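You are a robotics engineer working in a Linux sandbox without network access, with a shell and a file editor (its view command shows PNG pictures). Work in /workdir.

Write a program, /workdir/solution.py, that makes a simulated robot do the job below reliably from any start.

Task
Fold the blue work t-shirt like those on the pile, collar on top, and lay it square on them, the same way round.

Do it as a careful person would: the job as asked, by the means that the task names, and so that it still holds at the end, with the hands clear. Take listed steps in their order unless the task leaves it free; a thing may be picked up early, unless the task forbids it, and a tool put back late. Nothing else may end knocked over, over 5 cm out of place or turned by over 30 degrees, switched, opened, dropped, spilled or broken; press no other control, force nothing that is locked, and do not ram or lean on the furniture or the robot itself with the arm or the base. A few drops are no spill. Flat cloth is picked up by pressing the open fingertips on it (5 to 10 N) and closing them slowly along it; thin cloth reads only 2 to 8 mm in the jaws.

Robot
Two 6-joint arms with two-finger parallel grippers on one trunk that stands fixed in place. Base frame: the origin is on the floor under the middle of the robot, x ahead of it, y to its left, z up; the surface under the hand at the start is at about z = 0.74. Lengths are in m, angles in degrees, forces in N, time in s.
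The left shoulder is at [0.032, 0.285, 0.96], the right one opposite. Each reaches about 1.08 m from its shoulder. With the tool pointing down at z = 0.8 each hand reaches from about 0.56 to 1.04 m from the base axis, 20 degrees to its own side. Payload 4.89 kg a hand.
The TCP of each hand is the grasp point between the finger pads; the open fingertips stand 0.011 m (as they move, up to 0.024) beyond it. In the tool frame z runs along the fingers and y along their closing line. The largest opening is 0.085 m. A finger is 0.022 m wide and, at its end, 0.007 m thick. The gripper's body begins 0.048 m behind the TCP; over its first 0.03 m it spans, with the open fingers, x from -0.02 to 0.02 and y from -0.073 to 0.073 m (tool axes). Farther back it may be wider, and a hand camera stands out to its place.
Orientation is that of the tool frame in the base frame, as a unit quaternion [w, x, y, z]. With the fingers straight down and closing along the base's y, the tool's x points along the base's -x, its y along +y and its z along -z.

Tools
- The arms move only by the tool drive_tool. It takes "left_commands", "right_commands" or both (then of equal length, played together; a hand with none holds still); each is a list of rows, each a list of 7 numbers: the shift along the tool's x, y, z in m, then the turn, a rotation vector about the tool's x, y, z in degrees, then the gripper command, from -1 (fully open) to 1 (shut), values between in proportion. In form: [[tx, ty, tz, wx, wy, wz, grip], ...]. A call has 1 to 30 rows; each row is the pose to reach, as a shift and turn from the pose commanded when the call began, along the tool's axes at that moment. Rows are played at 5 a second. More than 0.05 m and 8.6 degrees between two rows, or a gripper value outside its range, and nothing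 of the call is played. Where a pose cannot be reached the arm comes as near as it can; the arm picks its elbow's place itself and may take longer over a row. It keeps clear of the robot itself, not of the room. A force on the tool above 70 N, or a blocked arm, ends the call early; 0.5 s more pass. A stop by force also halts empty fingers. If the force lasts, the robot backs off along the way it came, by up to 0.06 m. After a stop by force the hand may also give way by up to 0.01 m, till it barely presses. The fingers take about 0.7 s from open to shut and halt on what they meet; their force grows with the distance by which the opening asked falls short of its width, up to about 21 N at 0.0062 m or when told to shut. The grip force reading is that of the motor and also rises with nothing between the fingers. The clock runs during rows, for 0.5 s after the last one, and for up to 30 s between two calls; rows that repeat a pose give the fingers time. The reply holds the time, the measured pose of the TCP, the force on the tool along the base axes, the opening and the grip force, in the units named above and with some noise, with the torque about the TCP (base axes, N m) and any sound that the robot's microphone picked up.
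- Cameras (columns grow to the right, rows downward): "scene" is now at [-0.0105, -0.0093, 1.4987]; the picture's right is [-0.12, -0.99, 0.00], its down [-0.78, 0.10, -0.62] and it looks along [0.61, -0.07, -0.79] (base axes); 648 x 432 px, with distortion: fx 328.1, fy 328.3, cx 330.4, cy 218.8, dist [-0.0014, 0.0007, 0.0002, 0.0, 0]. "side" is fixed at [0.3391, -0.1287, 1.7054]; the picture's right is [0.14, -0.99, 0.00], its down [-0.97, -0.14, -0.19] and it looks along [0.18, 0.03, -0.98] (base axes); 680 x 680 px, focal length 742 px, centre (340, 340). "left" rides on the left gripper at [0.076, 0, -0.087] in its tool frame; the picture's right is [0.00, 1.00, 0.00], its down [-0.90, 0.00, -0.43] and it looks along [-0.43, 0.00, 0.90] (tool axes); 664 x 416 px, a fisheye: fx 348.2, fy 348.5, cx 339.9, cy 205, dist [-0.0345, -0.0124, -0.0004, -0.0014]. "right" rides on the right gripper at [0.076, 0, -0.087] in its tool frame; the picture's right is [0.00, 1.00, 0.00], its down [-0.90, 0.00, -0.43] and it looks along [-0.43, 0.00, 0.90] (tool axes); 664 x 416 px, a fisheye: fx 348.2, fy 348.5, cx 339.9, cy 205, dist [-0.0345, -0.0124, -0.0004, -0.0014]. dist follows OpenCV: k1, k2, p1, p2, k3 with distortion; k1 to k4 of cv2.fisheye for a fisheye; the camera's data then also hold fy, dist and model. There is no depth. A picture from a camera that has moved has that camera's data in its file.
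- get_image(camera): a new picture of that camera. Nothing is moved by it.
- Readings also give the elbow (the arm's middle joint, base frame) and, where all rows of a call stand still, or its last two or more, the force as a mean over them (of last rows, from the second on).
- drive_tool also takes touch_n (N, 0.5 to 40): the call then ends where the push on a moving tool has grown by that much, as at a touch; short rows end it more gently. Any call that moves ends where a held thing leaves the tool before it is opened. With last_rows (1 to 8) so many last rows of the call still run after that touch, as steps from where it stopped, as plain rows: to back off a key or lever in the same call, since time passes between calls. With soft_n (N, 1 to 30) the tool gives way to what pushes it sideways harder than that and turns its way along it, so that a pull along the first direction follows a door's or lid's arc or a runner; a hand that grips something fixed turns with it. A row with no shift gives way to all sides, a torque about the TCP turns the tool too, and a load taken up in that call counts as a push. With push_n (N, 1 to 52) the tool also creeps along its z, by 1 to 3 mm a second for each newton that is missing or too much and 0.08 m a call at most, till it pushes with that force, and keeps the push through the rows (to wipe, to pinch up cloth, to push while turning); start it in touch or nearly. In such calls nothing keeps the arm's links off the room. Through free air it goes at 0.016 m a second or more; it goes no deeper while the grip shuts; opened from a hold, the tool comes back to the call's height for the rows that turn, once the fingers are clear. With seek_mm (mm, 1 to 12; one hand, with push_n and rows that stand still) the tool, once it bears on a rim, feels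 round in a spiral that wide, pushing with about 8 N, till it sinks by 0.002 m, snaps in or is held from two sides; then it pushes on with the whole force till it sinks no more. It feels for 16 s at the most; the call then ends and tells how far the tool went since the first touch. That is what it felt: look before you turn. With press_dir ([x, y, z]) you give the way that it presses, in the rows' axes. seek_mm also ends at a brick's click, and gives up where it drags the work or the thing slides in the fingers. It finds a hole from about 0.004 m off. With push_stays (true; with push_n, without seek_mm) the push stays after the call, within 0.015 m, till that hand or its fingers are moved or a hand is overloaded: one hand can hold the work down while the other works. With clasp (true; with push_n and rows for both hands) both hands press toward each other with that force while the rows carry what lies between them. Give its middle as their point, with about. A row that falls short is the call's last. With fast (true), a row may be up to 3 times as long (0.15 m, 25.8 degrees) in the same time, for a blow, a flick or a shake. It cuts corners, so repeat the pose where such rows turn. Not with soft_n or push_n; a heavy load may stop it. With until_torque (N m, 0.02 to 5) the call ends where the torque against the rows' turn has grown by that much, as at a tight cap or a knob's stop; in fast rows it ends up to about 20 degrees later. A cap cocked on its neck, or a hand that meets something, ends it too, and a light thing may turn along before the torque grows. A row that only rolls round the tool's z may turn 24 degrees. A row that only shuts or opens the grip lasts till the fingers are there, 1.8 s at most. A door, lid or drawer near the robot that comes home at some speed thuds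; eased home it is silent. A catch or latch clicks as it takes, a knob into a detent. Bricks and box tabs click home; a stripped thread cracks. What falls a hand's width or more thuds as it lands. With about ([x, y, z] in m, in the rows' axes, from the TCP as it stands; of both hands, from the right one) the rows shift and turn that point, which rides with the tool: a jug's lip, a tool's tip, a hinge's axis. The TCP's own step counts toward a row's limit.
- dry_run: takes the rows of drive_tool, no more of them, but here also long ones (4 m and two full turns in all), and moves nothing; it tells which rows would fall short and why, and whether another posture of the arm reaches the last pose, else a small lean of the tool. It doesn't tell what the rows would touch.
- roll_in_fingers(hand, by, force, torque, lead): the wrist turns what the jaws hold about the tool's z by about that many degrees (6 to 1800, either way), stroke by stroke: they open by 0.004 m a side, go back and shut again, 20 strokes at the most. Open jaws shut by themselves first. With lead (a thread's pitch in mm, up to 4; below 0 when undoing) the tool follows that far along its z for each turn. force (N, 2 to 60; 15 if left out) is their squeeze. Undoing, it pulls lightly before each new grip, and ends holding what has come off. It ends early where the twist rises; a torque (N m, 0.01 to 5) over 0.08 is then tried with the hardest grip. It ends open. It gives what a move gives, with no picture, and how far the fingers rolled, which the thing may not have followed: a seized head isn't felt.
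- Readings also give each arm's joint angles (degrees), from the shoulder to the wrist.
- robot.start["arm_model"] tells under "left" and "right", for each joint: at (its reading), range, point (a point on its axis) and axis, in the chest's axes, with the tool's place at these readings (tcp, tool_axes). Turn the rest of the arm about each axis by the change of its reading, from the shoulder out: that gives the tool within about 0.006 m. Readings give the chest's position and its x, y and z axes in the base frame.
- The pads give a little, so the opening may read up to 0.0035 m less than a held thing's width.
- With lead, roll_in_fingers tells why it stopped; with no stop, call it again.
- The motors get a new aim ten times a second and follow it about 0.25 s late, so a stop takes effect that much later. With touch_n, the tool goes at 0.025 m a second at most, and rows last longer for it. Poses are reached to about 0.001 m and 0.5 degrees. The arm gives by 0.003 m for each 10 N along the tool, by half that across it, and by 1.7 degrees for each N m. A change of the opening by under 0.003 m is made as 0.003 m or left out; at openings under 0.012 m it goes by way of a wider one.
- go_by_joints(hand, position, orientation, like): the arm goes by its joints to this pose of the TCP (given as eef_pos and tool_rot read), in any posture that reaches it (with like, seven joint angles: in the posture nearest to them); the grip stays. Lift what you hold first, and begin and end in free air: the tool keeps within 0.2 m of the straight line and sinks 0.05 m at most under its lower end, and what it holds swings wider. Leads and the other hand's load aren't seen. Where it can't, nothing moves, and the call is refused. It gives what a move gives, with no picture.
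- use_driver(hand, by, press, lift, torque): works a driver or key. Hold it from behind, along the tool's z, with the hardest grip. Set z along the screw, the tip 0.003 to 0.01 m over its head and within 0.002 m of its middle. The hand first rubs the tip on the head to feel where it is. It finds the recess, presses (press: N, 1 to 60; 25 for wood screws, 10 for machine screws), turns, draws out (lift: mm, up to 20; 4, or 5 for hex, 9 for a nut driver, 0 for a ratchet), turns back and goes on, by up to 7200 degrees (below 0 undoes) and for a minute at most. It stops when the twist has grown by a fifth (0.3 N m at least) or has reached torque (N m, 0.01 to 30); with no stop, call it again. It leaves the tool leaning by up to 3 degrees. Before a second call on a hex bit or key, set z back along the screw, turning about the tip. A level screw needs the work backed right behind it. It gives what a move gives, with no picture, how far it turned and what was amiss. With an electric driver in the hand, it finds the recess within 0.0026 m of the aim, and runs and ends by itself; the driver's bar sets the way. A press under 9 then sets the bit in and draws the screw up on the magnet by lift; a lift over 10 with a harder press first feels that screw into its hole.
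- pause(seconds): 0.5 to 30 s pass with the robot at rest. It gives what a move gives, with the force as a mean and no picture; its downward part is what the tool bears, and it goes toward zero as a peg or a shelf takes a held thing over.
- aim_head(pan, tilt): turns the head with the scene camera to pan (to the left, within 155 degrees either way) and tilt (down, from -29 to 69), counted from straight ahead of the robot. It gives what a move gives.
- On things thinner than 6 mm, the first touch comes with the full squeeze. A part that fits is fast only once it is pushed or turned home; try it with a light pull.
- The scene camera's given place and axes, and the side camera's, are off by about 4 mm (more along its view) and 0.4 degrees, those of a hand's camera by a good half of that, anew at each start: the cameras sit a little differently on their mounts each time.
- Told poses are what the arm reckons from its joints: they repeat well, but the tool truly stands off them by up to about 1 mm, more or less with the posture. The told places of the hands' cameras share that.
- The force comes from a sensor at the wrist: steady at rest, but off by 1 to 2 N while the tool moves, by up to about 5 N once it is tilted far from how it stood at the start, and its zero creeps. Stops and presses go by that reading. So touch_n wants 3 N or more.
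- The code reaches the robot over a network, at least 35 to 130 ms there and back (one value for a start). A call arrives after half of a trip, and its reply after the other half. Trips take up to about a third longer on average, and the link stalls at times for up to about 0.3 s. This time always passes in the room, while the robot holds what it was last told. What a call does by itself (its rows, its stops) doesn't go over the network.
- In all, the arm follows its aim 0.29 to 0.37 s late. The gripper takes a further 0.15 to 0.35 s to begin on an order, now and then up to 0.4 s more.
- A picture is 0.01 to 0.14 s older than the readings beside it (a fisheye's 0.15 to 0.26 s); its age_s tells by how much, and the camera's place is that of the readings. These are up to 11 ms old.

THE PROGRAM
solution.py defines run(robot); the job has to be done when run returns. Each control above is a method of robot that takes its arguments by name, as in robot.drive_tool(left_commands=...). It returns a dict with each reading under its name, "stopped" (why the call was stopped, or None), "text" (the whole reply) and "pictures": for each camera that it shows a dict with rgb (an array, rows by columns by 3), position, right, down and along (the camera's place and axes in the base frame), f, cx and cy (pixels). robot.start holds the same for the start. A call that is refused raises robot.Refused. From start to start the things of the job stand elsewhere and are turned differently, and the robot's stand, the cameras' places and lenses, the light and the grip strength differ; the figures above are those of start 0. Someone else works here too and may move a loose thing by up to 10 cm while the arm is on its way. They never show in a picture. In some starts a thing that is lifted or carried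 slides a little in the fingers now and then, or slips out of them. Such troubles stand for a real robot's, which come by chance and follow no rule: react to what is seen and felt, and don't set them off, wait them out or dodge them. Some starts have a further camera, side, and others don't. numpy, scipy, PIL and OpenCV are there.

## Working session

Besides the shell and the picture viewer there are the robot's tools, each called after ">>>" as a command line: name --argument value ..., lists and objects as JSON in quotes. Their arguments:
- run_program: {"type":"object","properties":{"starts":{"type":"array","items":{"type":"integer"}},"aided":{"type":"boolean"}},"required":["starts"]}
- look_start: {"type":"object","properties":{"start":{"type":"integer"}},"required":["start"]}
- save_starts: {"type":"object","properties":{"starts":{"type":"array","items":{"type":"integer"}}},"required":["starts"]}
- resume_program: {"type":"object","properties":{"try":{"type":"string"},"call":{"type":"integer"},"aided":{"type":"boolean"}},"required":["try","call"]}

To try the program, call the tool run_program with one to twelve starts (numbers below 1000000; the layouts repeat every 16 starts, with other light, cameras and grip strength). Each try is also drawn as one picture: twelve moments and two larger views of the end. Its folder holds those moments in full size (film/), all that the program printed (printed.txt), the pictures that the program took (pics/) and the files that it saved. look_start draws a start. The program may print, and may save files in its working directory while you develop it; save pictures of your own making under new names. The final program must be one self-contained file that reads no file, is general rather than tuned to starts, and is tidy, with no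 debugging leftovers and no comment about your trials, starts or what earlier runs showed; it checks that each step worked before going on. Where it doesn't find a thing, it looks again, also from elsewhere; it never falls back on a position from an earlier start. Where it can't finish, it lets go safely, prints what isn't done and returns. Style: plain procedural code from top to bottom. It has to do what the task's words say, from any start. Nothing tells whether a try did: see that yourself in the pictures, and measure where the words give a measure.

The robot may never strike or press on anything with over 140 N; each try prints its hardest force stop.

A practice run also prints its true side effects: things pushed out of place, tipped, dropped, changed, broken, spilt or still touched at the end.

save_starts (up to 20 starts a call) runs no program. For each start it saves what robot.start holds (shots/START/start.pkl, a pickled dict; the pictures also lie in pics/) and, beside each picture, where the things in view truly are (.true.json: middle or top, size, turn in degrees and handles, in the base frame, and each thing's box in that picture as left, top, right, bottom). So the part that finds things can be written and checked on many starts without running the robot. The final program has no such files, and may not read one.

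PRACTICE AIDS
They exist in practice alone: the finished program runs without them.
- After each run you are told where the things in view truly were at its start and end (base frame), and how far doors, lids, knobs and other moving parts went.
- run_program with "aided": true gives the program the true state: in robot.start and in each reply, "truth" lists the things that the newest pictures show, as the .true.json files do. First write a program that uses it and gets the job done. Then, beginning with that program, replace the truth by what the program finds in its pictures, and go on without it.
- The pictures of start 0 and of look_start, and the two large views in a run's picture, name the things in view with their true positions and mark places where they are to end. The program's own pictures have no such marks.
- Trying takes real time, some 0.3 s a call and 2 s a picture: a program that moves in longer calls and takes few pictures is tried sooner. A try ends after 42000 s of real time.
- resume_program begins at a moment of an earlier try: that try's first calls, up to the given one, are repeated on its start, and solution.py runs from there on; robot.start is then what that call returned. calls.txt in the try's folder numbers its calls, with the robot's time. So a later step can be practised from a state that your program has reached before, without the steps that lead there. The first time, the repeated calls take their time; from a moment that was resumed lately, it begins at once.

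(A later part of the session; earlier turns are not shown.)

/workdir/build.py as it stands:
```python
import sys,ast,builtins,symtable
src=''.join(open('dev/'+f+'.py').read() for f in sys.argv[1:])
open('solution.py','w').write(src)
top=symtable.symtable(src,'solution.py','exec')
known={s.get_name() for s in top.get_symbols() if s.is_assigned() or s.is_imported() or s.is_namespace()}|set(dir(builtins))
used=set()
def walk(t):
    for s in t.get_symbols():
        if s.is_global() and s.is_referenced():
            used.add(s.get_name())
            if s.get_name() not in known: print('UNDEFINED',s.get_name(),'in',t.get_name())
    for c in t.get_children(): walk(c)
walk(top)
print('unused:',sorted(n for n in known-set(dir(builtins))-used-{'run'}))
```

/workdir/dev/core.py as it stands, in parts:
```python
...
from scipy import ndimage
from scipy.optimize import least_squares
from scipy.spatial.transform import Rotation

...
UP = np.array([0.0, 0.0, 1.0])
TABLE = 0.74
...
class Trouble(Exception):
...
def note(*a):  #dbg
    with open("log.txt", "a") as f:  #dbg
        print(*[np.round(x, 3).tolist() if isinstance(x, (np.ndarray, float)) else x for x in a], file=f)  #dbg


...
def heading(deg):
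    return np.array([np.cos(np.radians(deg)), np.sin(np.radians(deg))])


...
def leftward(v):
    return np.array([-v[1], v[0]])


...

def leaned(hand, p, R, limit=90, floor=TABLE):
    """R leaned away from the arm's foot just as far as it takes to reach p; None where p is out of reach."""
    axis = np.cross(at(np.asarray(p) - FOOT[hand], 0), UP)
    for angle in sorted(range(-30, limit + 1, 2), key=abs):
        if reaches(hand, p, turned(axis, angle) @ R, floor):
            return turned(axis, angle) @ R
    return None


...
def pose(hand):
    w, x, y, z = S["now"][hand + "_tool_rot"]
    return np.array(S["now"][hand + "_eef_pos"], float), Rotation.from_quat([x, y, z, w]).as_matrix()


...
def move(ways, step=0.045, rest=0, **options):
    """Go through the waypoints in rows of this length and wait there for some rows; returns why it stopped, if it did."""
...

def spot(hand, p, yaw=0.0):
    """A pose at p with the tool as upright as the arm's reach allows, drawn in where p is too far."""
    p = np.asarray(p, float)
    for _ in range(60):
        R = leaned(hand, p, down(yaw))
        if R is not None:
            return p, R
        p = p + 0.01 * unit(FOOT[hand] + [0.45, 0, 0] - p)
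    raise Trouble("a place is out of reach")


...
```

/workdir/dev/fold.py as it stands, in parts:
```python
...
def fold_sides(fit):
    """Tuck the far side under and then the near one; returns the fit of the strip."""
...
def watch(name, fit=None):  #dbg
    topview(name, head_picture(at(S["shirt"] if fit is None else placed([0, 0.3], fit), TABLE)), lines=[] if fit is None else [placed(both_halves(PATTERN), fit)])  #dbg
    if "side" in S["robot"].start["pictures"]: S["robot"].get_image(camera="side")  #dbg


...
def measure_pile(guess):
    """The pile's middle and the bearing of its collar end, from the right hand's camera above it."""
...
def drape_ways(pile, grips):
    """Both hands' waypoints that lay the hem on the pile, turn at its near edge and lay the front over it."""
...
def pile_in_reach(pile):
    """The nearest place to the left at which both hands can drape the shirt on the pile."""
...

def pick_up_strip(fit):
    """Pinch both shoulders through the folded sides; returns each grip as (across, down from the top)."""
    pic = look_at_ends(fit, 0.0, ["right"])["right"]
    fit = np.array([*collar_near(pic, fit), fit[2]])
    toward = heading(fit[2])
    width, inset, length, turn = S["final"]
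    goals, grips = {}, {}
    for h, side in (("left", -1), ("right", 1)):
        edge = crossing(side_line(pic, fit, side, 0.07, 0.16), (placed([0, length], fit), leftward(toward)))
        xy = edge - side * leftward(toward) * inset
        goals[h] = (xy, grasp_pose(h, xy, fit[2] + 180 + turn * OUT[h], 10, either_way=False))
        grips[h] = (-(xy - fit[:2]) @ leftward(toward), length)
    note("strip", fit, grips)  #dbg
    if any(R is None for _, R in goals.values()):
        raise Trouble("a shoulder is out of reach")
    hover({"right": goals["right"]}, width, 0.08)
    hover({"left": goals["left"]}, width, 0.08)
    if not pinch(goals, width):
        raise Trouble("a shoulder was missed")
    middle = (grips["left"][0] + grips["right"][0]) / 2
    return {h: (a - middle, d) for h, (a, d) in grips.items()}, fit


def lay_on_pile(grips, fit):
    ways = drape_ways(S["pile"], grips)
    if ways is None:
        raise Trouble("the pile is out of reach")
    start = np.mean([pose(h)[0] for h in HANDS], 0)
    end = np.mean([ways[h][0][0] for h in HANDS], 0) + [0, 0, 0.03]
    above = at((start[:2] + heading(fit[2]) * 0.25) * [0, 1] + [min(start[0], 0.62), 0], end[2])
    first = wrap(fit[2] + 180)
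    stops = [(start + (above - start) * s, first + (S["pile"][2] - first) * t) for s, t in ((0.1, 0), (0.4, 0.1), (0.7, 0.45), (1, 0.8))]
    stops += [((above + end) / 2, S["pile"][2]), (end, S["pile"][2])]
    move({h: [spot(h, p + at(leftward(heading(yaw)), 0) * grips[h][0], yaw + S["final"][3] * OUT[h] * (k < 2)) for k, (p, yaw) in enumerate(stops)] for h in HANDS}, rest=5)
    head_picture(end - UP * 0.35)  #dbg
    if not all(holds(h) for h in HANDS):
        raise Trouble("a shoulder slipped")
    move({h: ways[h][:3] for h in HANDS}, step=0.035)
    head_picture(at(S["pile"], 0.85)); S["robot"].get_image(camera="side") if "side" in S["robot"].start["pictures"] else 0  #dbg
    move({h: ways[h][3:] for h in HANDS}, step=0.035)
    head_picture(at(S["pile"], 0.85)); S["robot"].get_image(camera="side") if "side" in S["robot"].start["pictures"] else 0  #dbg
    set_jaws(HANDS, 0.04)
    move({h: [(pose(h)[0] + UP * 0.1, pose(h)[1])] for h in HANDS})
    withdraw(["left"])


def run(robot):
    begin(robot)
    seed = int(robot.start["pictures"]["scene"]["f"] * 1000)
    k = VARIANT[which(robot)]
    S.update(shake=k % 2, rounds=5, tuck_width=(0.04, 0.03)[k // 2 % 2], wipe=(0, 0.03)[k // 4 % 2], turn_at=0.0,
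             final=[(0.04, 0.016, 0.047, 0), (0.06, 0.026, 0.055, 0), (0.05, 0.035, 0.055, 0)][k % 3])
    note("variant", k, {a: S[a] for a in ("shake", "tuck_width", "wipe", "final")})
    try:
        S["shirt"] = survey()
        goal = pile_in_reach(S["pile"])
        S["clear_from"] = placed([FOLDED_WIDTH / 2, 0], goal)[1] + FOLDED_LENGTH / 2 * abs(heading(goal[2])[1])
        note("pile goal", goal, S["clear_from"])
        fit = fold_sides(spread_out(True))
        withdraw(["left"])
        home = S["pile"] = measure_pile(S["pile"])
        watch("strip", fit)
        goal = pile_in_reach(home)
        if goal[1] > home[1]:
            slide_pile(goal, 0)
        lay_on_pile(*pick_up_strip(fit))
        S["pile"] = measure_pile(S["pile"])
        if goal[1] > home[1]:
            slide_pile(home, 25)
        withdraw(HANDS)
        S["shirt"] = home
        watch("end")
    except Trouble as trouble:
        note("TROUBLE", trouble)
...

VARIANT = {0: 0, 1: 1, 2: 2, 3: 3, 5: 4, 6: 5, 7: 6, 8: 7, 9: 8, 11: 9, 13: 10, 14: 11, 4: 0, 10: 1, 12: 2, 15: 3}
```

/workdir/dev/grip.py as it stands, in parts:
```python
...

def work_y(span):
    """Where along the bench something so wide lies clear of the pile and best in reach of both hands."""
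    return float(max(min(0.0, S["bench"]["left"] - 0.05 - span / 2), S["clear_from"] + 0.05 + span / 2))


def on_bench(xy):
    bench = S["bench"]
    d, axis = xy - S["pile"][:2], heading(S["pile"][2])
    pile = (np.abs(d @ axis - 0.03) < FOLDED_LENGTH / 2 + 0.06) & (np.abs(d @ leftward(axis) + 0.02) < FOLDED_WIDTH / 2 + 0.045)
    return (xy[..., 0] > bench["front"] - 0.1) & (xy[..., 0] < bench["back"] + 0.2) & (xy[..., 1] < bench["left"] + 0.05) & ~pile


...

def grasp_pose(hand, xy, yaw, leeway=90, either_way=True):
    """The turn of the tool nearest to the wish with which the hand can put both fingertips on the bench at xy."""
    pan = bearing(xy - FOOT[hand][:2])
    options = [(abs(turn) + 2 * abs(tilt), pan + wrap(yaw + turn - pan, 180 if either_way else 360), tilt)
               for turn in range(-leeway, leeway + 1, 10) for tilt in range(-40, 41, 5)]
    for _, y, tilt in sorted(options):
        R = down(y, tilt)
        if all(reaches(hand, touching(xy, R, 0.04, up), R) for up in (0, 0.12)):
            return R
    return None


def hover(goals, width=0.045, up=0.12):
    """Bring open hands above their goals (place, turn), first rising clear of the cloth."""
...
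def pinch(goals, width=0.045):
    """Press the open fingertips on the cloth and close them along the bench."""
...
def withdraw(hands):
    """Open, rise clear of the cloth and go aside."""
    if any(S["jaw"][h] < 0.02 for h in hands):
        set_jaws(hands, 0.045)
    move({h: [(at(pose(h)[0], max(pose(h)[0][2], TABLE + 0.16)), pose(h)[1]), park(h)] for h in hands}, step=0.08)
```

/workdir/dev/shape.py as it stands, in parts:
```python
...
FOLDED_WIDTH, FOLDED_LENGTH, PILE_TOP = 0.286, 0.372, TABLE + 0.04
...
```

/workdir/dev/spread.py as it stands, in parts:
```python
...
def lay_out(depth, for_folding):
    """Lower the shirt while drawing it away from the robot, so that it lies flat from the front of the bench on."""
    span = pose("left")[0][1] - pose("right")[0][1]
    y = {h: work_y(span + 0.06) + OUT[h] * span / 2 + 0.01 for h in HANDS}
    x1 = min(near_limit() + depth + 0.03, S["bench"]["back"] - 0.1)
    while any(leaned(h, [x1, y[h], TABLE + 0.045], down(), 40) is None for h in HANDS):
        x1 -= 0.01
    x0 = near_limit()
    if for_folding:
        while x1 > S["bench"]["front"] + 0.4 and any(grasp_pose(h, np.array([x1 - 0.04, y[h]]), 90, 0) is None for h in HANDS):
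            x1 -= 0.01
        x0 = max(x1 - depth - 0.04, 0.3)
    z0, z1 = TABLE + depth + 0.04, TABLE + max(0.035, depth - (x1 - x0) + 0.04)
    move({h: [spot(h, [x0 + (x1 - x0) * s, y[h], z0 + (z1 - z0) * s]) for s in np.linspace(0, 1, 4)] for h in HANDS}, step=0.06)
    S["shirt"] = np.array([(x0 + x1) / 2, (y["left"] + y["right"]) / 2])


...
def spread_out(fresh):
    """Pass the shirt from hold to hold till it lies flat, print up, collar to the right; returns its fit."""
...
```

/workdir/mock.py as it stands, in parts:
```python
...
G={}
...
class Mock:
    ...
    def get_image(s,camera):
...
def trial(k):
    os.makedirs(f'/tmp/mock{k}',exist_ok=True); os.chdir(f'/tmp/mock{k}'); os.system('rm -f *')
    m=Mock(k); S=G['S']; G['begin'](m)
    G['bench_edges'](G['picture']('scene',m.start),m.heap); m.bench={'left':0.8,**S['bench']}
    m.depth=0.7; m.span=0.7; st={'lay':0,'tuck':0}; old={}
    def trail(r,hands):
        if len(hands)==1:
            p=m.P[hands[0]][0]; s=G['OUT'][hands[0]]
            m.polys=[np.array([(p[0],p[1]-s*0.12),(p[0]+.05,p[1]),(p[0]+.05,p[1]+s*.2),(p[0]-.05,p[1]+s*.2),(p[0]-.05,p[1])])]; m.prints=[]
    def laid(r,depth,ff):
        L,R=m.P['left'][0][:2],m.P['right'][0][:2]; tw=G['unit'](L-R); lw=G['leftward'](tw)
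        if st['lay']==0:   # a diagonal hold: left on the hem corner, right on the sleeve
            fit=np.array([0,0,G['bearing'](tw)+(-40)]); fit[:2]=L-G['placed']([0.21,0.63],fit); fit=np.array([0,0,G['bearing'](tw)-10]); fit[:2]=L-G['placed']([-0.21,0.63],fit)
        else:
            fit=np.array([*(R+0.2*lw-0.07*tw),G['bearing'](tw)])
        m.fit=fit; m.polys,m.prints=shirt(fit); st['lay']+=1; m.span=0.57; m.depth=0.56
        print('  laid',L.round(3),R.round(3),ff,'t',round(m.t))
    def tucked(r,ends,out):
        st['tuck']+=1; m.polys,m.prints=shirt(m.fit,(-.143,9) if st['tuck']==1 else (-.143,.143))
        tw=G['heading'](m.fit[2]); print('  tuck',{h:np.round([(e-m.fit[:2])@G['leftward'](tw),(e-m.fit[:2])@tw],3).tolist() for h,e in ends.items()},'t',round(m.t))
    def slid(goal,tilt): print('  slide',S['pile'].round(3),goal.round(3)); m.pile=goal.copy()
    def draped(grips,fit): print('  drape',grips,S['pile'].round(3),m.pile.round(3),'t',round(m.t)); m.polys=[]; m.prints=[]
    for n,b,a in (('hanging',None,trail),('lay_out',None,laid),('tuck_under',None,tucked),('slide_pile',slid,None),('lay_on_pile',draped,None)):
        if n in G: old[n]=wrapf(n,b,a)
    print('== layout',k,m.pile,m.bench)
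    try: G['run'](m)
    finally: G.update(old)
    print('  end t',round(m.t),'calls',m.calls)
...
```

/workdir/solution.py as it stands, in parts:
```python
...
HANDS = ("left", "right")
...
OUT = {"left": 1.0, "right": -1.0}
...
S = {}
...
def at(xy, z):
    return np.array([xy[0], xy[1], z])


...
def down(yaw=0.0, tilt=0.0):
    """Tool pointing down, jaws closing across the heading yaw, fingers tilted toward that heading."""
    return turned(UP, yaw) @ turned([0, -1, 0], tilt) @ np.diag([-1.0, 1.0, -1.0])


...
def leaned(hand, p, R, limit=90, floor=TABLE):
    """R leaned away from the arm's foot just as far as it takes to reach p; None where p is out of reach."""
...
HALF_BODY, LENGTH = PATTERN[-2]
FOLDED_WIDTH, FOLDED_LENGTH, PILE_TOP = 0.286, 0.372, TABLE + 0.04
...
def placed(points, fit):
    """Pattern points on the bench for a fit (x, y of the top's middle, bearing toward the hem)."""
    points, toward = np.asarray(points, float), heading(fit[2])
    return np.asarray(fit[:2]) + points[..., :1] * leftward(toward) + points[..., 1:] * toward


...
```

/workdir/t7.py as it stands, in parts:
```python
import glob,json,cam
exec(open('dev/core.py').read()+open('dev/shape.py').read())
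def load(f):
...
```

```bash
cd /workdir && for k in 1 2 3 4 5 6 7 8 9 10 11 12 13 14 15; do python3 mock.py $k 2>&1 | tail -14 | cut -c1-200 | sed 's/np.float64//g'; done
```

```text
== layout 1 [ 0.465 -0.241 19.   ] {'left': (0.9279999999999999), 'front': (0.202), 'back': (0.991), 'right': (-0.7819999999999999)}
  laid [0.891 0.785] [0.891 0.042] False t 40
  laid [0.891 0.673] [0.891 0.042] True t 61
the collar does not lie open
  end t 69 calls 30
== layout 2 [ 0.532 -0.461  3.   ] {'left': (0.8410000000000002), 'front': (0.253), 'back': (1.0390000000000001)}
  laid [0.939 0.519] [ 0.939 -0.224] False t 37
  laid [0.939 0.401] [ 0.939 -0.224] True t 59
the collar does not lie open
  end t 67 calls 29
Traceback (most recent call last):
  File "/workdir/mock.py", line 134, in <module>
    for k in sys.argv[1:]: trial(int(k))
                           ~~~~~^^^^^^^^
  File "/workdir/mock.py", line 107, in trial
    m=Mock(k); S=G['S']; G['begin'](m)
  File "/workdir/mock.py", line 22, in __init__
    t=max(piles,key=lambda t:t['centre'][2]); s.pile=np.array([*t['centre'][:2],t['yaw']+90])
ValueError: max() iterable argument is empty
Traceback (most recent call last):
  File "/workdir/mock.py", line 134, in <module>
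    for k in sys.argv[1:]: trial(int(k))
                           ~~~~~^^^^^^^^
  File "/workdir/mock.py", line 107, in trial
    m=Mock(k); S=G['S']; G['begin'](m)
  File "/workdir/mock.py", line 22, in __init__
    t=max(piles,key=lambda t:t['centre'][2]); s.pile=np.array([*t['centre'][:2],t['yaw']+90])
ValueError: max() iterable argument is empty
== layout 5 [ 0.538 -0.479 -5.   ] {'left': (0.7810000000000001), 'front': (0.20800000000000002), 'back': (0.994)}
  laid [0.894 0.542] [ 0.894 -0.2  ] False t 38
  laid [0.894 0.424] [ 0.894 -0.2  ] True t 58
  tuck {'right': [-0.143, 0.047], 'left': [-0.143, 0.627]} t 74
  tuck {'right': [0.142, 0.047], 'left': [0.142, 0.627]} t 87
  slide [ 0.537 -0.479 -4.828] [ 0.537 -0.439 -2.428]
  drape {'left': ((0.11724999999999985), 0.055), 'right': ((-0.11724999999999985), 0.055)} [ 0.536 -0.438 -2.428] [ 0.537 -0.439 -2.428] t 116
  slide [ 0.536 -0.438 -2.428] [ 0.537 -0.479 -4.828]
  end t 154 calls 63
== layout 6 [  0.538  -0.295 -13.   ] {'left': 0.8, 'front': (0.256), 'back': (1.042)}
  laid [0.942 0.721] [ 0.942 -0.021] False t 41
  laid [0.94  0.607] [ 0.94  -0.021] True t 61
  tuck {'right': [-0.143, 0.048], 'left': [-0.143, 0.627]} t 77
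  tuck {'right': [0.142, 0.048], 'left': [0.143, 0.627]} t 89
  drape {'left': ((0.10849999999999999), 0.055), 'right': ((-0.10849999999999999), 0.055)} [  0.537  -0.295 -13.109] [  0.538  -0.295 -13.   ] t 108
   !! clearance -0.001 [ 0.836 -0.007  0.833] [ 0.619 -0.007  0.833] run>lay_on_pile>move>play
   !! clearance -0.001 [0.829 0.011 0.873] [0.612 0.005 0.873] run>lay_on_pile>move>play
   !! clearance -0.0 [0.822 0.029 0.914] [0.605 0.018 0.914] run>lay_on_pile>move>play
   !! clearance -0.0 [0.814 0.047 0.955] [0.598 0.03  0.955] run>lay_on_pile>move>play
  end t 136 calls 56
== layout 7 [  0.562  -0.878 -17.   ] {'left': (0.397), 'front': (0.31), 'back': (1.102)}
  laid [1.002 0.535] [ 1.002 -0.208] False t 51
  laid [0.94  0.422] [ 0.94  -0.208] True t 70
  tuck {'right': [-0.144, 0.048], 'left': [-0.143, 0.628]} t 85
  tuck {'right': [0.143, 0.048], 'left': [0.143, 0.627]} t 98
  slide [  0.561  -0.877 -17.028] [ 0.561 -0.457  5.   ]
a shoulder is out of reach
  end t 126 calls 47
Traceback (most recent call last):
  File "/workdir/mock.py", line 134, in <module>
    for k in sys.argv[1:]: trial(int(k))
                           ~~~~~^^^^^^^^
  File "/workdir/mock.py", line 107, in trial
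    m=Mock(k); S=G['S']; G['begin'](m)
  File "/workdir/mock.py", line 22, in __init__
    t=max(piles,key=lambda t:t['centre'][2]); s.pile=np.array([*t['centre'][:2],t['yaw']+90])
ValueError: max() iterable argument is empty
== layout 9 [  0.607  -0.564 -14.   ] {'left': (0.7390000000000003), 'front': (0.355), 'back': (1.159)}
  laid [1.059 0.577] [ 1.059 -0.165] False t 38
  laid [0.978 0.465] [ 0.978 -0.165] True t 56
  tuck {'right': [-0.145, 0.048], 'left': [-0.144, 0.628]} t 71
  tuck {'right': [0.143, 0.047], 'left': [0.143, 0.628]} t 83
  slide [  0.606  -0.564 -13.996] [ 0.606 -0.404  2.804]
the collar does not lie open
  end t 108 calls 46
== layout 10 [  0.64   -0.262 -10.   ] {'left': (0.94), 'front': (0.29500000000000004), 'back': (1.087)}
  laid [0.987 0.744] [0.987 0.001] False t 41
  laid [0.94  0.633] [0.94  0.001] True t 60
  tuck {'right': [-0.144, 0.048], 'left': [-0.143, 0.626]} t 76
  tuck {'right': [0.142, 0.047], 'left': [0.143, 0.627]} t 88
  drape {'left': ((0.11749999999999994), 0.055), 'right': ((-0.11749999999999994), 0.055)} [  0.639  -0.262 -10.196] [  0.64   -0.262 -10.   ] t 106
   !! reach left [ 0.789 -0.169  0.918] 0.817 21 run>lay_on_pile>move>play
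   !! reach left [ 0.789 -0.169  0.918] 0.817 21 run>lay_on_pile>withdraw>move>play
  end t 135 calls 56
== layout 11 [ 0.626 -0.464 17.   ] {'left': (0.8290000000000002), 'front': (0.30700000000000005), 'back': (1.108)}
  laid [1.008 0.594] [ 1.008 -0.149] False t 41
  laid [0.94  0.482] [ 0.94  -0.149] True t 60
  tuck {'right': [-0.144, 0.048], 'left': [-0.143, 0.628]} t 76
  tuck {'right': [0.143, 0.047], 'left': [0.143, 0.627]} t 88
  slide [ 0.625 -0.464 16.928] [ 0.625 -0.424 16.928]
the collar does not lie open
  end t 110 calls 47
Traceback (most recent call last):
  File "/workdir/mock.py", line 134, in <module>
    for k in sys.argv[1:]: trial(int(k))
                           ~~~~~^^^^^^^^
  File "/workdir/mock.py", line 107, in trial
    m=Mock(k); S=G['S']; G['begin'](m)
  File "/workdir/mock.py", line 22, in __init__
    t=max(piles,key=lambda t:t['centre'][2]); s.pile=np.array([*t['centre'][:2],t['yaw']+90])
ValueError: max() iterable argument is empty
== layout 13 [ 0.592 -0.432 13.   ] {'left': (0.7989999999999999), 'front': (0.247), 'back': (1.042), 'right': (-0.9139999999999999)}
  laid [0.942 0.58 ] [ 0.942 -0.162] False t 38
  laid [0.942 0.461] [ 0.942 -0.162] True t 59
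the collar does not lie open
  end t 67 calls 29
  tuck {'right': [0.143, 0.048], 'left': [0.143, 0.627]} t 88
  slide [ 0.726 -0.581 16.951] [ 0.726 -0.341 16.951]
  drape {'left': ((0.10850000000000004), 0.055), 'right': ((-0.10850000000000004), 0.055)} [ 0.725 -0.341 16.951] [ 0.726 -0.341 16.951] t 119
   !! clearance -0.006 [ 0.873 -0.033  0.811] [ 0.657 -0.035  0.81 ] run>lay_on_pile>move>play
   !! clearance -0.018 [ 0.868 -0.026  0.833] [ 0.651 -0.026  0.833] run>lay_on_pile>move>play
   !! clearance -0.015 [ 0.86  -0.01   0.867] [ 0.644 -0.017  0.867] run>lay_on_pile>move>play
   !! clearance -0.012 [0.852 0.006 0.901] [ 0.636 -0.007  0.901] run>lay_on_pile>move>play
   !! clearance -0.008 [0.844 0.022 0.935] [0.629 0.002 0.935] run>lay_on_pile>move>play
   !! clearance -0.004 [0.836 0.038 0.968] [0.622 0.011 0.968] run>lay_on_pile>move>play
   !! clearance -0.0 [0.828 0.054 1.002] [0.614 0.02  1.002] run>lay_on_pile>move>play
   !! reach left [ 0.819 -0.199  0.918] 0.816 48 run>lay_on_pile>move>play
   !! reach left [ 0.819 -0.199  0.918] 0.816 48 run>lay_on_pile>withdraw>move>play
  slide [ 0.725 -0.341 16.951] [ 0.726 -0.581 16.951]
  end t 160 calls 64
== layout 15 [ 0.574 -0.375 13.   ] {'left': 0.8, 'front': (0.25), 'back': (1.042)}
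  laid [0.942 0.636] [ 0.942 -0.106] False t 41
  laid [0.94 0.52] [ 0.94  -0.106] True t 61
the collar does not lie open
  end t 69 calls 30
```

```bash
cd /workdir && cat > t9.py <<'E'
exec(open('solution.py').read())
PILES={0:(0.542,-0.512,-89),1:(0.465,-0.241,-71),2:(0.532,-0.461,-87),3:(0.775,-0.39,-92),4:(0.81,-0.41,-75),5:(0.538,-0.479,-95),6:(0.538,-0.295,-103),7:(0.562,-0.878,-107),8:(0.42,-0.468,-83),9:(0.607,-0.564,-104),10:(0.64,-0.262,-100),11:(0.626,-0.464,-73),12:(0.745,-0.48,-82),13:(0.592,-0.432,-77),14:(0.727,-0.581,-73),15:(0.574,-0.375,-77)}
S['bench']={'front':0.25,'back':1.3}
for k,(x,y,a) in PILES.items():
    pile=np.array([x,y,a+90.]); out=[]
    top,hem,near=FOLDED_LENGTH-0.047,LENGTH-FOLDED_LENGTH,-FOLDED_LENGTH/2
    path=[(near+hem+0.025,top+hem+0.025),(near+hem/2,top+hem/2),(near,top-0.005),(near+top/2,top/2),(near+top-0.04,0.05),(near+top,0.016)]
    for h in HANDS:
      o=[]
      for al,up in path:
        p=at(placed([OUT[h]*0.115,al],pile),PILE_TOP+up+0.022)
        R=leaned(h,p,down(pile[2]),110,PILE_TOP+0.01)
        o.append(None if R is None else round(np.degrees(np.arccos(-R[2,2]))))
      out.append(o)
    print(k,pile,out)
E
python3 t9.py; for f in runs/008_start*/log.txt; do echo $f; grep -m1 bench $f | sed 's/np.float64//g'; done
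```

```text
0 [ 0.542 -0.512  1.   ] [[None, 40, 14, 14, 26, 32], [16, 0, 0, 0, 0, 0]]
1 [ 0.465 -0.241 19.   ] [[26, 0, 0, 0, 0, 0], [8, 0, 0, 0, 0, 0]]
2 [ 0.532 -0.461  3.   ] [[76, 30, 4, 4, 12, 16], [14, 0, 0, 0, 0, 0]]
3 [ 0.775 -0.39  -2.   ] [[None, 50, 14, 26, None, None], [44, 0, 0, 0, 0, 0]]
4 [ 0.81 -0.41 15.  ] [[None, 58, 28, 32, None, None], [56, 8, 0, 0, 0, 4]]
5 [ 0.538 -0.479 -5.   ] [[None, 34, 6, 8, 22, 28], [14, 0, 0, 0, 0, 0]]
6 [  0.538  -0.295 -13.   ] [[54, 8, 0, 0, 0, 0], [8, 0, 0, 0, 0, 0]]
7 [  0.562  -0.878 -17.   ] [[None, None, None, None, None, None], [46, 0, 0, 0, 0, 0]]
8 [ 0.42  -0.468  7.   ] [[56, 24, 2, 0, 0, 0], [0, 0, 0, 0, 0, 0]]
runs/008_start0/log.txt
pile [0.545, -0.516] [-1.0, 0.0] 0.339 0.291 bench {'front': 0.262, 'back': 1.051, 'left': 0.736, 'right': -0.98}
runs/008_start1/log.txt
pile [0.462, -0.242] [0.953, 0.303] 0.353 0.287 bench {'front': 0.202, 'back': 0.988, 'right': -0.779, 'left': 0.928}
runs/008_start10/log.txt
pile [0.634, -0.263] [-0.981, 0.196] 0.357 0.279 bench {'front': 0.295, 'back': 1.087, 'left': 0.94, 'right': -0.776}
runs/008_start14/log.txt
pile [0.729, -0.59] [0.967, 0.256] 0.357 0.305 bench {'front': 0.406, 'back': 1.201, 'left': 0.685, 'right': -1.04}
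runs/008_start3/log.txt
pile [0.772, -0.387] [-0.999, 0.048] 0.36 0.288 bench {'front': 0.553, 'back': 1.348, 'left': 0.943, 'right': -0.776}
runs/008_start4/log.txt
pile [0.81, -0.405] [0.964, 0.267] 0.344 0.285 bench {'front': 0.502, 'back': 1.27, 'left': 0.892, 'right': -0.806}
runs/008_start7/log.txt
pile [0.556, -0.873] [-0.96, 0.28] 0.35 0.279 bench {'front': 0.31, 'back': 1.075, 'left': 0.397, 'right': -1.298}
runs/008_start8/log.txt
pile [0.418, -0.455] [0.994, 0.108] 0.342 0.293 bench {'front': 0.208, 'back': 0.979, 'right': -0.899, 'left': 0.799}/workdir/t9.py:13: RuntimeWarning: invalid value encountered in arccos
  o.append(None if R is None else round(np.degrees(np.arccos(-R[2,2]))))
Traceback (most recent call last):
  File "/workdir/t9.py", line 13, in <module>
    o.append(None if R is None else round(np.degrees(np.arccos(-R[2,2]))))
                                    ~~~~~^^^^^^^^^^^^^^^^^^^^^^^^^^^^^^^^
ValueError: cannot convert float NaN to integer
```

```bash
cd /workdir && python3 - <<'E'
import re
def sub(f,a,b,n=1):
    s=open(f).read(); assert s.count(a)>=1,(f,a); open(f,'w').write(s.replace(a,b) if n==0 else s.replace(a,b,n))
c='dev/core.py'; g='dev/grip.py'; sp='dev/spread.py'; fo='dev/fold.py'
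sub(c,'from scipy.optimize import least_squares\n','')
sub(c,'def leaned(hand, p, R, limit=90, floor=TABLE):','def leaned(hand, p, R, limit=90, floor=TABLE, wish=0):')
sub(c,'sorted(range(-30, limit + 1, 2), key=abs)','sorted(range(-30, limit + 1, 2), key=lambda a: abs(a - wish))')
sub(c,'def spot(hand, p, yaw=0.0):','def spot(hand, p, yaw=0.0, wish=0):')
sub(c,'R = leaned(hand, p, down(yaw))','R = leaned(hand, p, down(yaw), wish=wish)')
sub(g,'''    return float(max(min(0.0, S["bench"]["left"] - 0.05 - span / 2), S["clear_from"] + 0.05 + span / 2))
''','''    return float(max(min(0.0, S["bench"]["left"] - 0.05 - span / 2), left_end(S["pile"]) + 0.08 + span / 2))
''')
sub(g,'def work_y(span):','''def left_end(pile):
    return placed([FOLDED_WIDTH / 2, 0], pile)[1] + FOLDED_LENGTH / 2 * abs(heading(pile[2])[1])


def work_y(span):''')
sub(g,'def grasp_pose(hand, xy, yaw, leeway=90, either_way=True):','def grasp_pose(hand, xy, yaw, leeway=90, either_way=True, lean=0):')
sub(g,'abs(turn) + 2 * abs(tilt), pan','abs(turn) + 2 * abs(tilt - lean), pan')
sub(g,'''    pile = (np.abs(d @ axis - 0.03) < FOLDED_LENGTH / 2 + 0.06) & (np.abs(d @ leftward(axis) + 0.02) < FOLDED_WIDTH / 2 + 0.045)''','''    pile = (np.abs(d @ axis - 0.03) < FOLDED_LENGTH / 2 + 0.06) & (np.abs(d @ leftward(axis) + 0.02) < FOLDED_WIDTH / 2 + 0.05)''')
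sub(sp,'''    y = {h: work_y(span + 0.06) + OUT[h] * span / 2 + 0.01 for h in HANDS}
''','''    right = work_y(span + 0.06) - span / 2 + 0.02
    if for_folding:
        right = min(max(-0.1, left_end(S["goal"]) + 0.15), S["bench"]["left"] - 0.04 - span)
    y = {"right": right, "left": right + span}
''')
sub(fo,'''def pick_up_strip(fit):
    """Pinch both shoulders through the folded sides; returns each grip as (across, down from the top)."""
''','''def shoulder_grips(fit):
    """Where to pinch both shoulders through the folded sides: goals, each grip as (across, down from the top), the fit."""
''')
sub(fo,'grasp_pose(h, xy, fit[2] + 180 + turn * OUT[h], 10, either_way=False))','grasp_pose(h, xy, fit[2] + 180 + turn * OUT[h], 40, False, 15 * OUT[h]))')
sub(fo,'''    hover({"right": goals["right"]}, width, 0.08)
    hover({"left": goals["left"]}, width, 0.08)
    if not pinch(goals, width):
        raise Trouble("a shoulder was missed")
    middle = (grips["left"][0] + grips["right"][0]) / 2
    return {h: (a - middle, d) for h, (a, d) in grips.items()}, fit


def lay_on_pile(grips, fit):
    ways = drape_ways(S["pile"], grips)
    if ways is None:
        raise Trouble("the pile is out of reach")
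''','''    middle = (grips["left"][0] + grips["right"][0]) / 2
    return goals, {h: (a - middle, d) for h, (a, d) in grips.items()}, fit


def lay_on_pile(goals, grips, fit):
    ways = drape_ways(S["pile"], grips)
    if ways is None:
        raise Trouble("the pile is out of reach")
    width = S["final"][0]
    hover({"right": goals["right"]}, width, 0.08)
    hover({"left": goals["left"]}, width, 0.08)
    if not pinch(goals, width):
        raise Trouble("a shoulder was missed")
''')
sub(fo,'''yaw + S["final"][3] * OUT[h] * (k < 2)) for k,''','''yaw + S["final"][3] * OUT[h] * (k < 2), 20) for k,''')
sub(fo,'''    move({h: [(pose(h)[0] + UP * 0.1, pose(h)[1])] for h in HANDS})
''','''    move({h: [(pose(h)[0] - pose(h)[1][:, 2] * 0.1, pose(h)[1])] for h in HANDS})
''')
sub(fo,'''        goal = pile_in_reach(S["pile"])
        S["clear_from"] = placed([FOLDED_WIDTH / 2, 0], goal)[1] + FOLDED_LENGTH / 2 * abs(heading(goal[2])[1])
        note("pile goal", goal, S["clear_from"])
        fit = fold_sides(spread_out(True))
        withdraw(["left"])
        home = S["pile"] = measure_pile(S["pile"])
        watch("strip", fit)
''','''        S["goal"] = pile_in_reach(S["pile"])
        note("pile goal", S["goal"])
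        fit = fold_sides(spread_out(True))
        withdraw(["left"])
        strip = shoulder_grips(fit)
        home = S["pile"] = measure_pile(S["pile"])
        watch("strip", fit)
''')
sub(fo,'lay_on_pile(*pick_up_strip(fit))','lay_on_pile(*strip)')
sub(fo,'(0.05, 0.035, 0.055, 0)','(0.05, 0.03, 0.06, 40)')
sub('mock.py','''        t=max(piles,key=lambda t:t['centre'][2]); s.pile=np.array([*t['centre'][:2],t['yaw']+90])''','''        s.pile=np.array(PILES[k])+[0,0,90]''')
sub('mock.py','T=0.74\n','''T=0.74
PILES={0:(0.542,-0.512,-89),1:(0.465,-0.241,-71),2:(0.532,-0.461,-87),3:(0.775,-0.39,-92),4:(0.81,-0.41,-75),5:(0.538,-0.479,-95),6:(0.538,-0.295,-103),7:(0.562,-0.878,-107),8:(0.42,-0.468,-83),9:(0.607,-0.564,-104),10:(0.64,-0.262,-100),11:(0.626,-0.464,-73),12:(0.745,-0.48,-82),13:(0.592,-0.432,-77),14:(0.727,-0.581,-73),15:(0.574,-0.375,-77)}
''')
sub('mock.py','def draped(grips,fit)','def draped(goals,grips,fit)')
sub('mock.py','''    m=Mock(k); S=G['S']; G['begin'](m)
''','''    m=Mock(k); S=G['S']; G['begin'](m); real=m.start['pictures']
''')
sub('mock.py',"    print('== layout'","    m.start['pictures']={c:m.get_image(c)['pictures'][c] for c in ('scene','left','right')}\n    print('== layout'")
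E
python3 build.py core shape survey grip spread fold; for k in 0 1 2 3 4 5 6 7 8 9 10 11 12 13 14 15; do python3 mock.py $k 2>&1 | tail -14 | cut -c1-200 | sed 's/np.float64//g' | grep -v tuck; done
```

```text
unused: []
== layout 0 [ 0.542 -0.512  1.   ] {'left': (0.7360000000000002), 'front': (0.262), 'back': (1.0510000000000002)}
  laid [0.954 0.504] [ 0.954 -0.239] False t 38
  laid [0.954 0.524] [ 0.954 -0.1  ] True t 60
  slide [ 0.542 -0.512  1.005] [ 0.542 -0.472  3.405]
  drape {'left': ((0.1275), 0.047), 'right': ((-0.1275), 0.047)} [ 0.541 -0.472  3.501] [ 0.542 -0.472  3.405] t 105
  slide [ 0.541 -0.471  3.501] [ 0.542 -0.512  1.005]
  end t 153 calls 63
== layout 1 [ 0.465 -0.241 19.   ] {'left': (0.9279999999999999), 'front': (0.202), 'back': (0.991), 'right': (-0.7819999999999999)}
  laid [0.894 0.827] [0.894 0.085] False t 41
  laid [0.894 0.737] [0.894 0.105] True t 62
  drape {'left': ((0.1172500000000001), 0.055), 'right': ((-0.1172500000000001), 0.055)} [ 0.464 -0.242 18.97 ] [ 0.465 -0.241 19.   ] t 97
  end t 133 calls 56
== layout 2 [ 0.532 -0.461  3.   ] {'left': (0.8410000000000002), 'front': (0.253), 'back': (1.0390000000000001)}
  laid [0.942 0.564] [ 0.942 -0.178] False t 38
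  laid [0.94  0.524] [ 0.94 -0.1 ] True t 59
  drape {'left': ((0.11349999999999999), 0.06), 'right': ((-0.11349999999999999), 0.06)} [ 0.531 -0.46   3.011] [ 0.532 -0.461  3.   ] t 94
  end t 131 calls 55
== layout 3 [ 0.775 -0.39  -2.   ] {'left': (0.9430000000000001), 'front': (0.553), 'back': (1.348)}
   !! reach right [0.802 0.169 1.013] 0.836 -32 run>spread_out>first_grip>hover>move>play
   !! reach right [0.802 0.169 1.013] 0.836 -32 run>spread_out>first_grip>hover>move>play
   !! reach right [0.802 0.169 1.013] 0.836 -32 run>spread_out>first_grip>take_hold>hover>move>play
   !! reach right [0.837 0.154 0.97 ] 0.815 -32 run>spread_out>first_grip>take_hold>hover>move>play
  laid [1.051 0.629] [ 1.051 -0.114] False t 39
  laid [0.951 0.727] [0.951 0.095] True t 61
  slide [ 0.774 -0.39  -2.083] [ 0.774 -0.23   5.   ]
  drape {'left': ((0.1275), 0.047), 'right': ((-0.1275), 0.047)} [ 0.773 -0.23   5.   ] [ 0.774 -0.23   5.   ] t 108
  slide [ 0.773 -0.23   5.   ] [ 0.774 -0.39  -2.083]
  end t 157 calls 64
== layout 4 [ 0.81 -0.41 15.  ] {'left': (0.8920000000000003), 'front': (0.493), 'back': (1.2730000000000001)}
  laid [1.046 0.645] [ 1.046 -0.098] False t 38
  laid [0.916 0.753] [0.916 0.122] True t 57
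  slide [ 0.81  -0.41  14.862] [ 0.81  -0.21  14.862]
  drape {'left': ((0.12750000000000006), 0.047), 'right': ((-0.12750000000000006), 0.047)} [ 0.809 -0.21  14.862] [ 0.81  -0.21  14.862] t 104
  slide [ 0.809 -0.21  14.862] [ 0.81  -0.41  14.862]
  end t 153 calls 63
== layout 5 [ 0.538 -0.479 -5.   ] {'left': (0.7810000000000001), 'front': (0.20800000000000002), 'back': (0.994)}
  laid [0.897 0.549] [ 0.897 -0.194] False t 38
  laid [0.897 0.524] [ 0.897 -0.1  ] True t 59
  slide [ 0.536 -0.479 -5.088] [ 0.536 -0.439 -2.688]
  drape {'left': ((0.1175000000000001), 0.055), 'right': ((-0.1175000000000001), 0.055)} [ 0.535 -0.438 -2.688] [ 0.536 -0.439 -2.688] t 106
  slide [ 0.535 -0.438 -2.571] [ 0.536 -0.479 -5.088]
  end t 152 calls 63
== layout 6 [  0.538  -0.295 -13.   ] {'left': 0.8, 'front': (0.256), 'back': (1.042)}
  laid [0.945 0.757] [0.945 0.015] False t 41
  laid [0.94  0.665] [0.94  0.035] True t 61
  drape {'left': ((0.11349999999999999), 0.06), 'right': ((-0.11349999999999999), 0.06)} [  0.537  -0.294 -13.078] [  0.538  -0.295 -13.   ] t 97
  end t 133 calls 56
== layout 7 [  0.562  -0.878 -17.   ] {'left': (0.397), 'front': (0.31), 'back': (1.102)}
   !! reach right [ 0.525 -0.546  0.836] 0.383 -180 run>spread_out>first_grip>take_hold>pinch>move>play
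  laid [1.005 0.337] [ 1.005 -0.406] False t 52
  laid [0.94  0.357] [ 0.94 -0.27] True t 70
a shoulder is out of reach
  end t 106 calls 42
== layout 8 [ 0.42  -0.468  7.   ] {'left': (0.7989999999999999), 'front': (0.20500000000000002), 'back': (0.991), 'right': (-0.8989999999999999)}
  laid [0.894 0.566] [ 0.894 -0.177] False t 41
  laid [0.894 0.524] [ 0.894 -0.1  ] True t 63
  drape {'left': ((0.1175000000000001), 0.055), 'right': ((-0.1175000000000001), 0.055)} [ 0.419 -0.468  6.835] [ 0.42  -0.468  7.   ] t 99
   !! clearance -0.015 [ 0.22  -0.374  1.114] [ 0.248 -0.607  1.114] run>lay_on_pile>move>play
  end t 135 calls 56
== layout 9 [  0.607  -0.564 -14.   ] {'left': (0.7390000000000003), 'front': (0.355), 'back': (1.159)}
  laid [1.062 0.488] [ 1.062 -0.254] False t 39
  laid [0.978 0.534] [ 0.978 -0.1  ] True t 58
  slide [  0.606  -0.563 -13.909] [ 0.606 -0.403  2.891]
  drape {'left': ((0.11300000000000002), 0.06), 'right': ((-0.11300000000000002), 0.06)} [ 0.605 -0.403  2.841] [ 0.606 -0.403  2.891] t 105
  slide [ 0.605 -0.404  2.841] [  0.606  -0.563 -13.909]
  end t 155 calls 62
== layout 10 [  0.64   -0.262 -10.   ] {'left': (0.94), 'front': (0.29500000000000004), 'back': (1.087)}
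  laid [0.99  0.781] [0.99  0.038] False t 42
  laid [0.94  0.695] [0.94  0.058] True t 61
  drape {'left': ((0.1175), 0.055), 'right': ((-0.1175), 0.055)} [  0.639  -0.263 -10.132] [  0.64   -0.262 -10.   ] t 96
  end t 131 calls 55
== layout 11 [ 0.626 -0.464 17.   ] {'left': (0.8290000000000002), 'front': (0.30700000000000005), 'back': (1.108)}
  laid [1.011 0.597] [ 1.011 -0.145] False t 42
  laid [0.94  0.547] [ 0.94  -0.085] True t 61
  slide [ 0.625 -0.464 17.004] [ 0.625 -0.424 17.004]
  drape {'left': ((0.1275), 0.047), 'right': ((-0.1275), 0.047)} [ 0.624 -0.424 17.004] [ 0.625 -0.424 17.004] t 106
  slide [ 0.624 -0.424 17.004] [ 0.625 -0.464 17.004]
  end t 153 calls 63
== layout 12 [ 0.745 -0.48   8.   ] {'left': (0.79), 'front': (0.4), 'back': (1.1920000000000002)}
  laid [1.075 0.557] [ 1.075 -0.186] False t 39
  laid [0.943 0.687] [0.943 0.054] True t 57
  slide [ 0.744 -0.48   7.907] [ 0.744 -0.28   7.907]
  drape {'left': ((0.11299999999999993), 0.06), 'right': ((-0.11299999999999993), 0.06)} [ 0.743 -0.281  7.907] [ 0.744 -0.28   7.907] t 104
   !! clearance -0.001 [0.84  0.072 0.833] [0.614 0.072 0.833] run>lay_on_pile>move>play
   !! clearance -0.001 [0.834 0.088 0.867] [0.608 0.081 0.867] run>lay_on_pile>move>play
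   !! clearance -0.0 [0.828 0.103 0.901] [0.603 0.09  0.901] run>lay_on_pile>move>play
  slide [ 0.743 -0.281  7.907] [ 0.744 -0.48   7.907]
  end t 154 calls 62
== layout 13 [ 0.592 -0.432 13.   ] {'left': (0.7989999999999999), 'front': (0.247), 'back': (1.042), 'right': (-0.9139999999999999)}
  laid [0.945 0.62 ] [ 0.945 -0.123] False t 39
  laid [0.94  0.526] [ 0.94 -0.1 ] True t 59
  drape {'left': ((0.11700000000000002), 0.055), 'right': ((-0.11700000000000002), 0.055)} [ 0.591 -0.432 13.049] [ 0.592 -0.432 13.   ] t 93
  end t 129 calls 55
== layout 14 [ 0.727 -0.581 17.   ] {'left': (0.685), 'front': (0.403), 'back': (1.201)}
  laid [1.084 0.481] [ 1.084 -0.262] False t 42
  laid [0.966 0.645] [0.966 0.012] True t 61
  slide [ 0.726 -0.581 16.991] [ 0.726 -0.341 16.991]
  drape {'left': ((0.11350000000000002), 0.06), 'right': ((-0.11350000000000002), 0.06)} [ 0.725 -0.341 16.991] [ 0.726 -0.341 16.991] t 109
  slide [ 0.725 -0.341 16.991] [ 0.726 -0.581 16.991]
  end t 159 calls 63
== layout 15 [ 0.574 -0.375 13.   ] {'left': 0.8, 'front': (0.25), 'back': (1.042)}
  laid [0.945 0.676] [ 0.945 -0.066] False t 41
  laid [0.94  0.582] [ 0.94  -0.046] True t 62
  drape {'left': ((0.12724999999999992), 0.047), 'right': ((-0.12724999999999992), 0.047)} [ 0.573 -0.375 13.106] [ 0.574 -0.375 13.   ] t 96
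  end t 132 calls 56
```

```bash
cd /workdir && sed -i 's/12: 2, 15: 3}/12: 2, 15: 6}/' dev/fold.py && python3 build.py core shape survey grip spread fold
```

```text
unused: []
```

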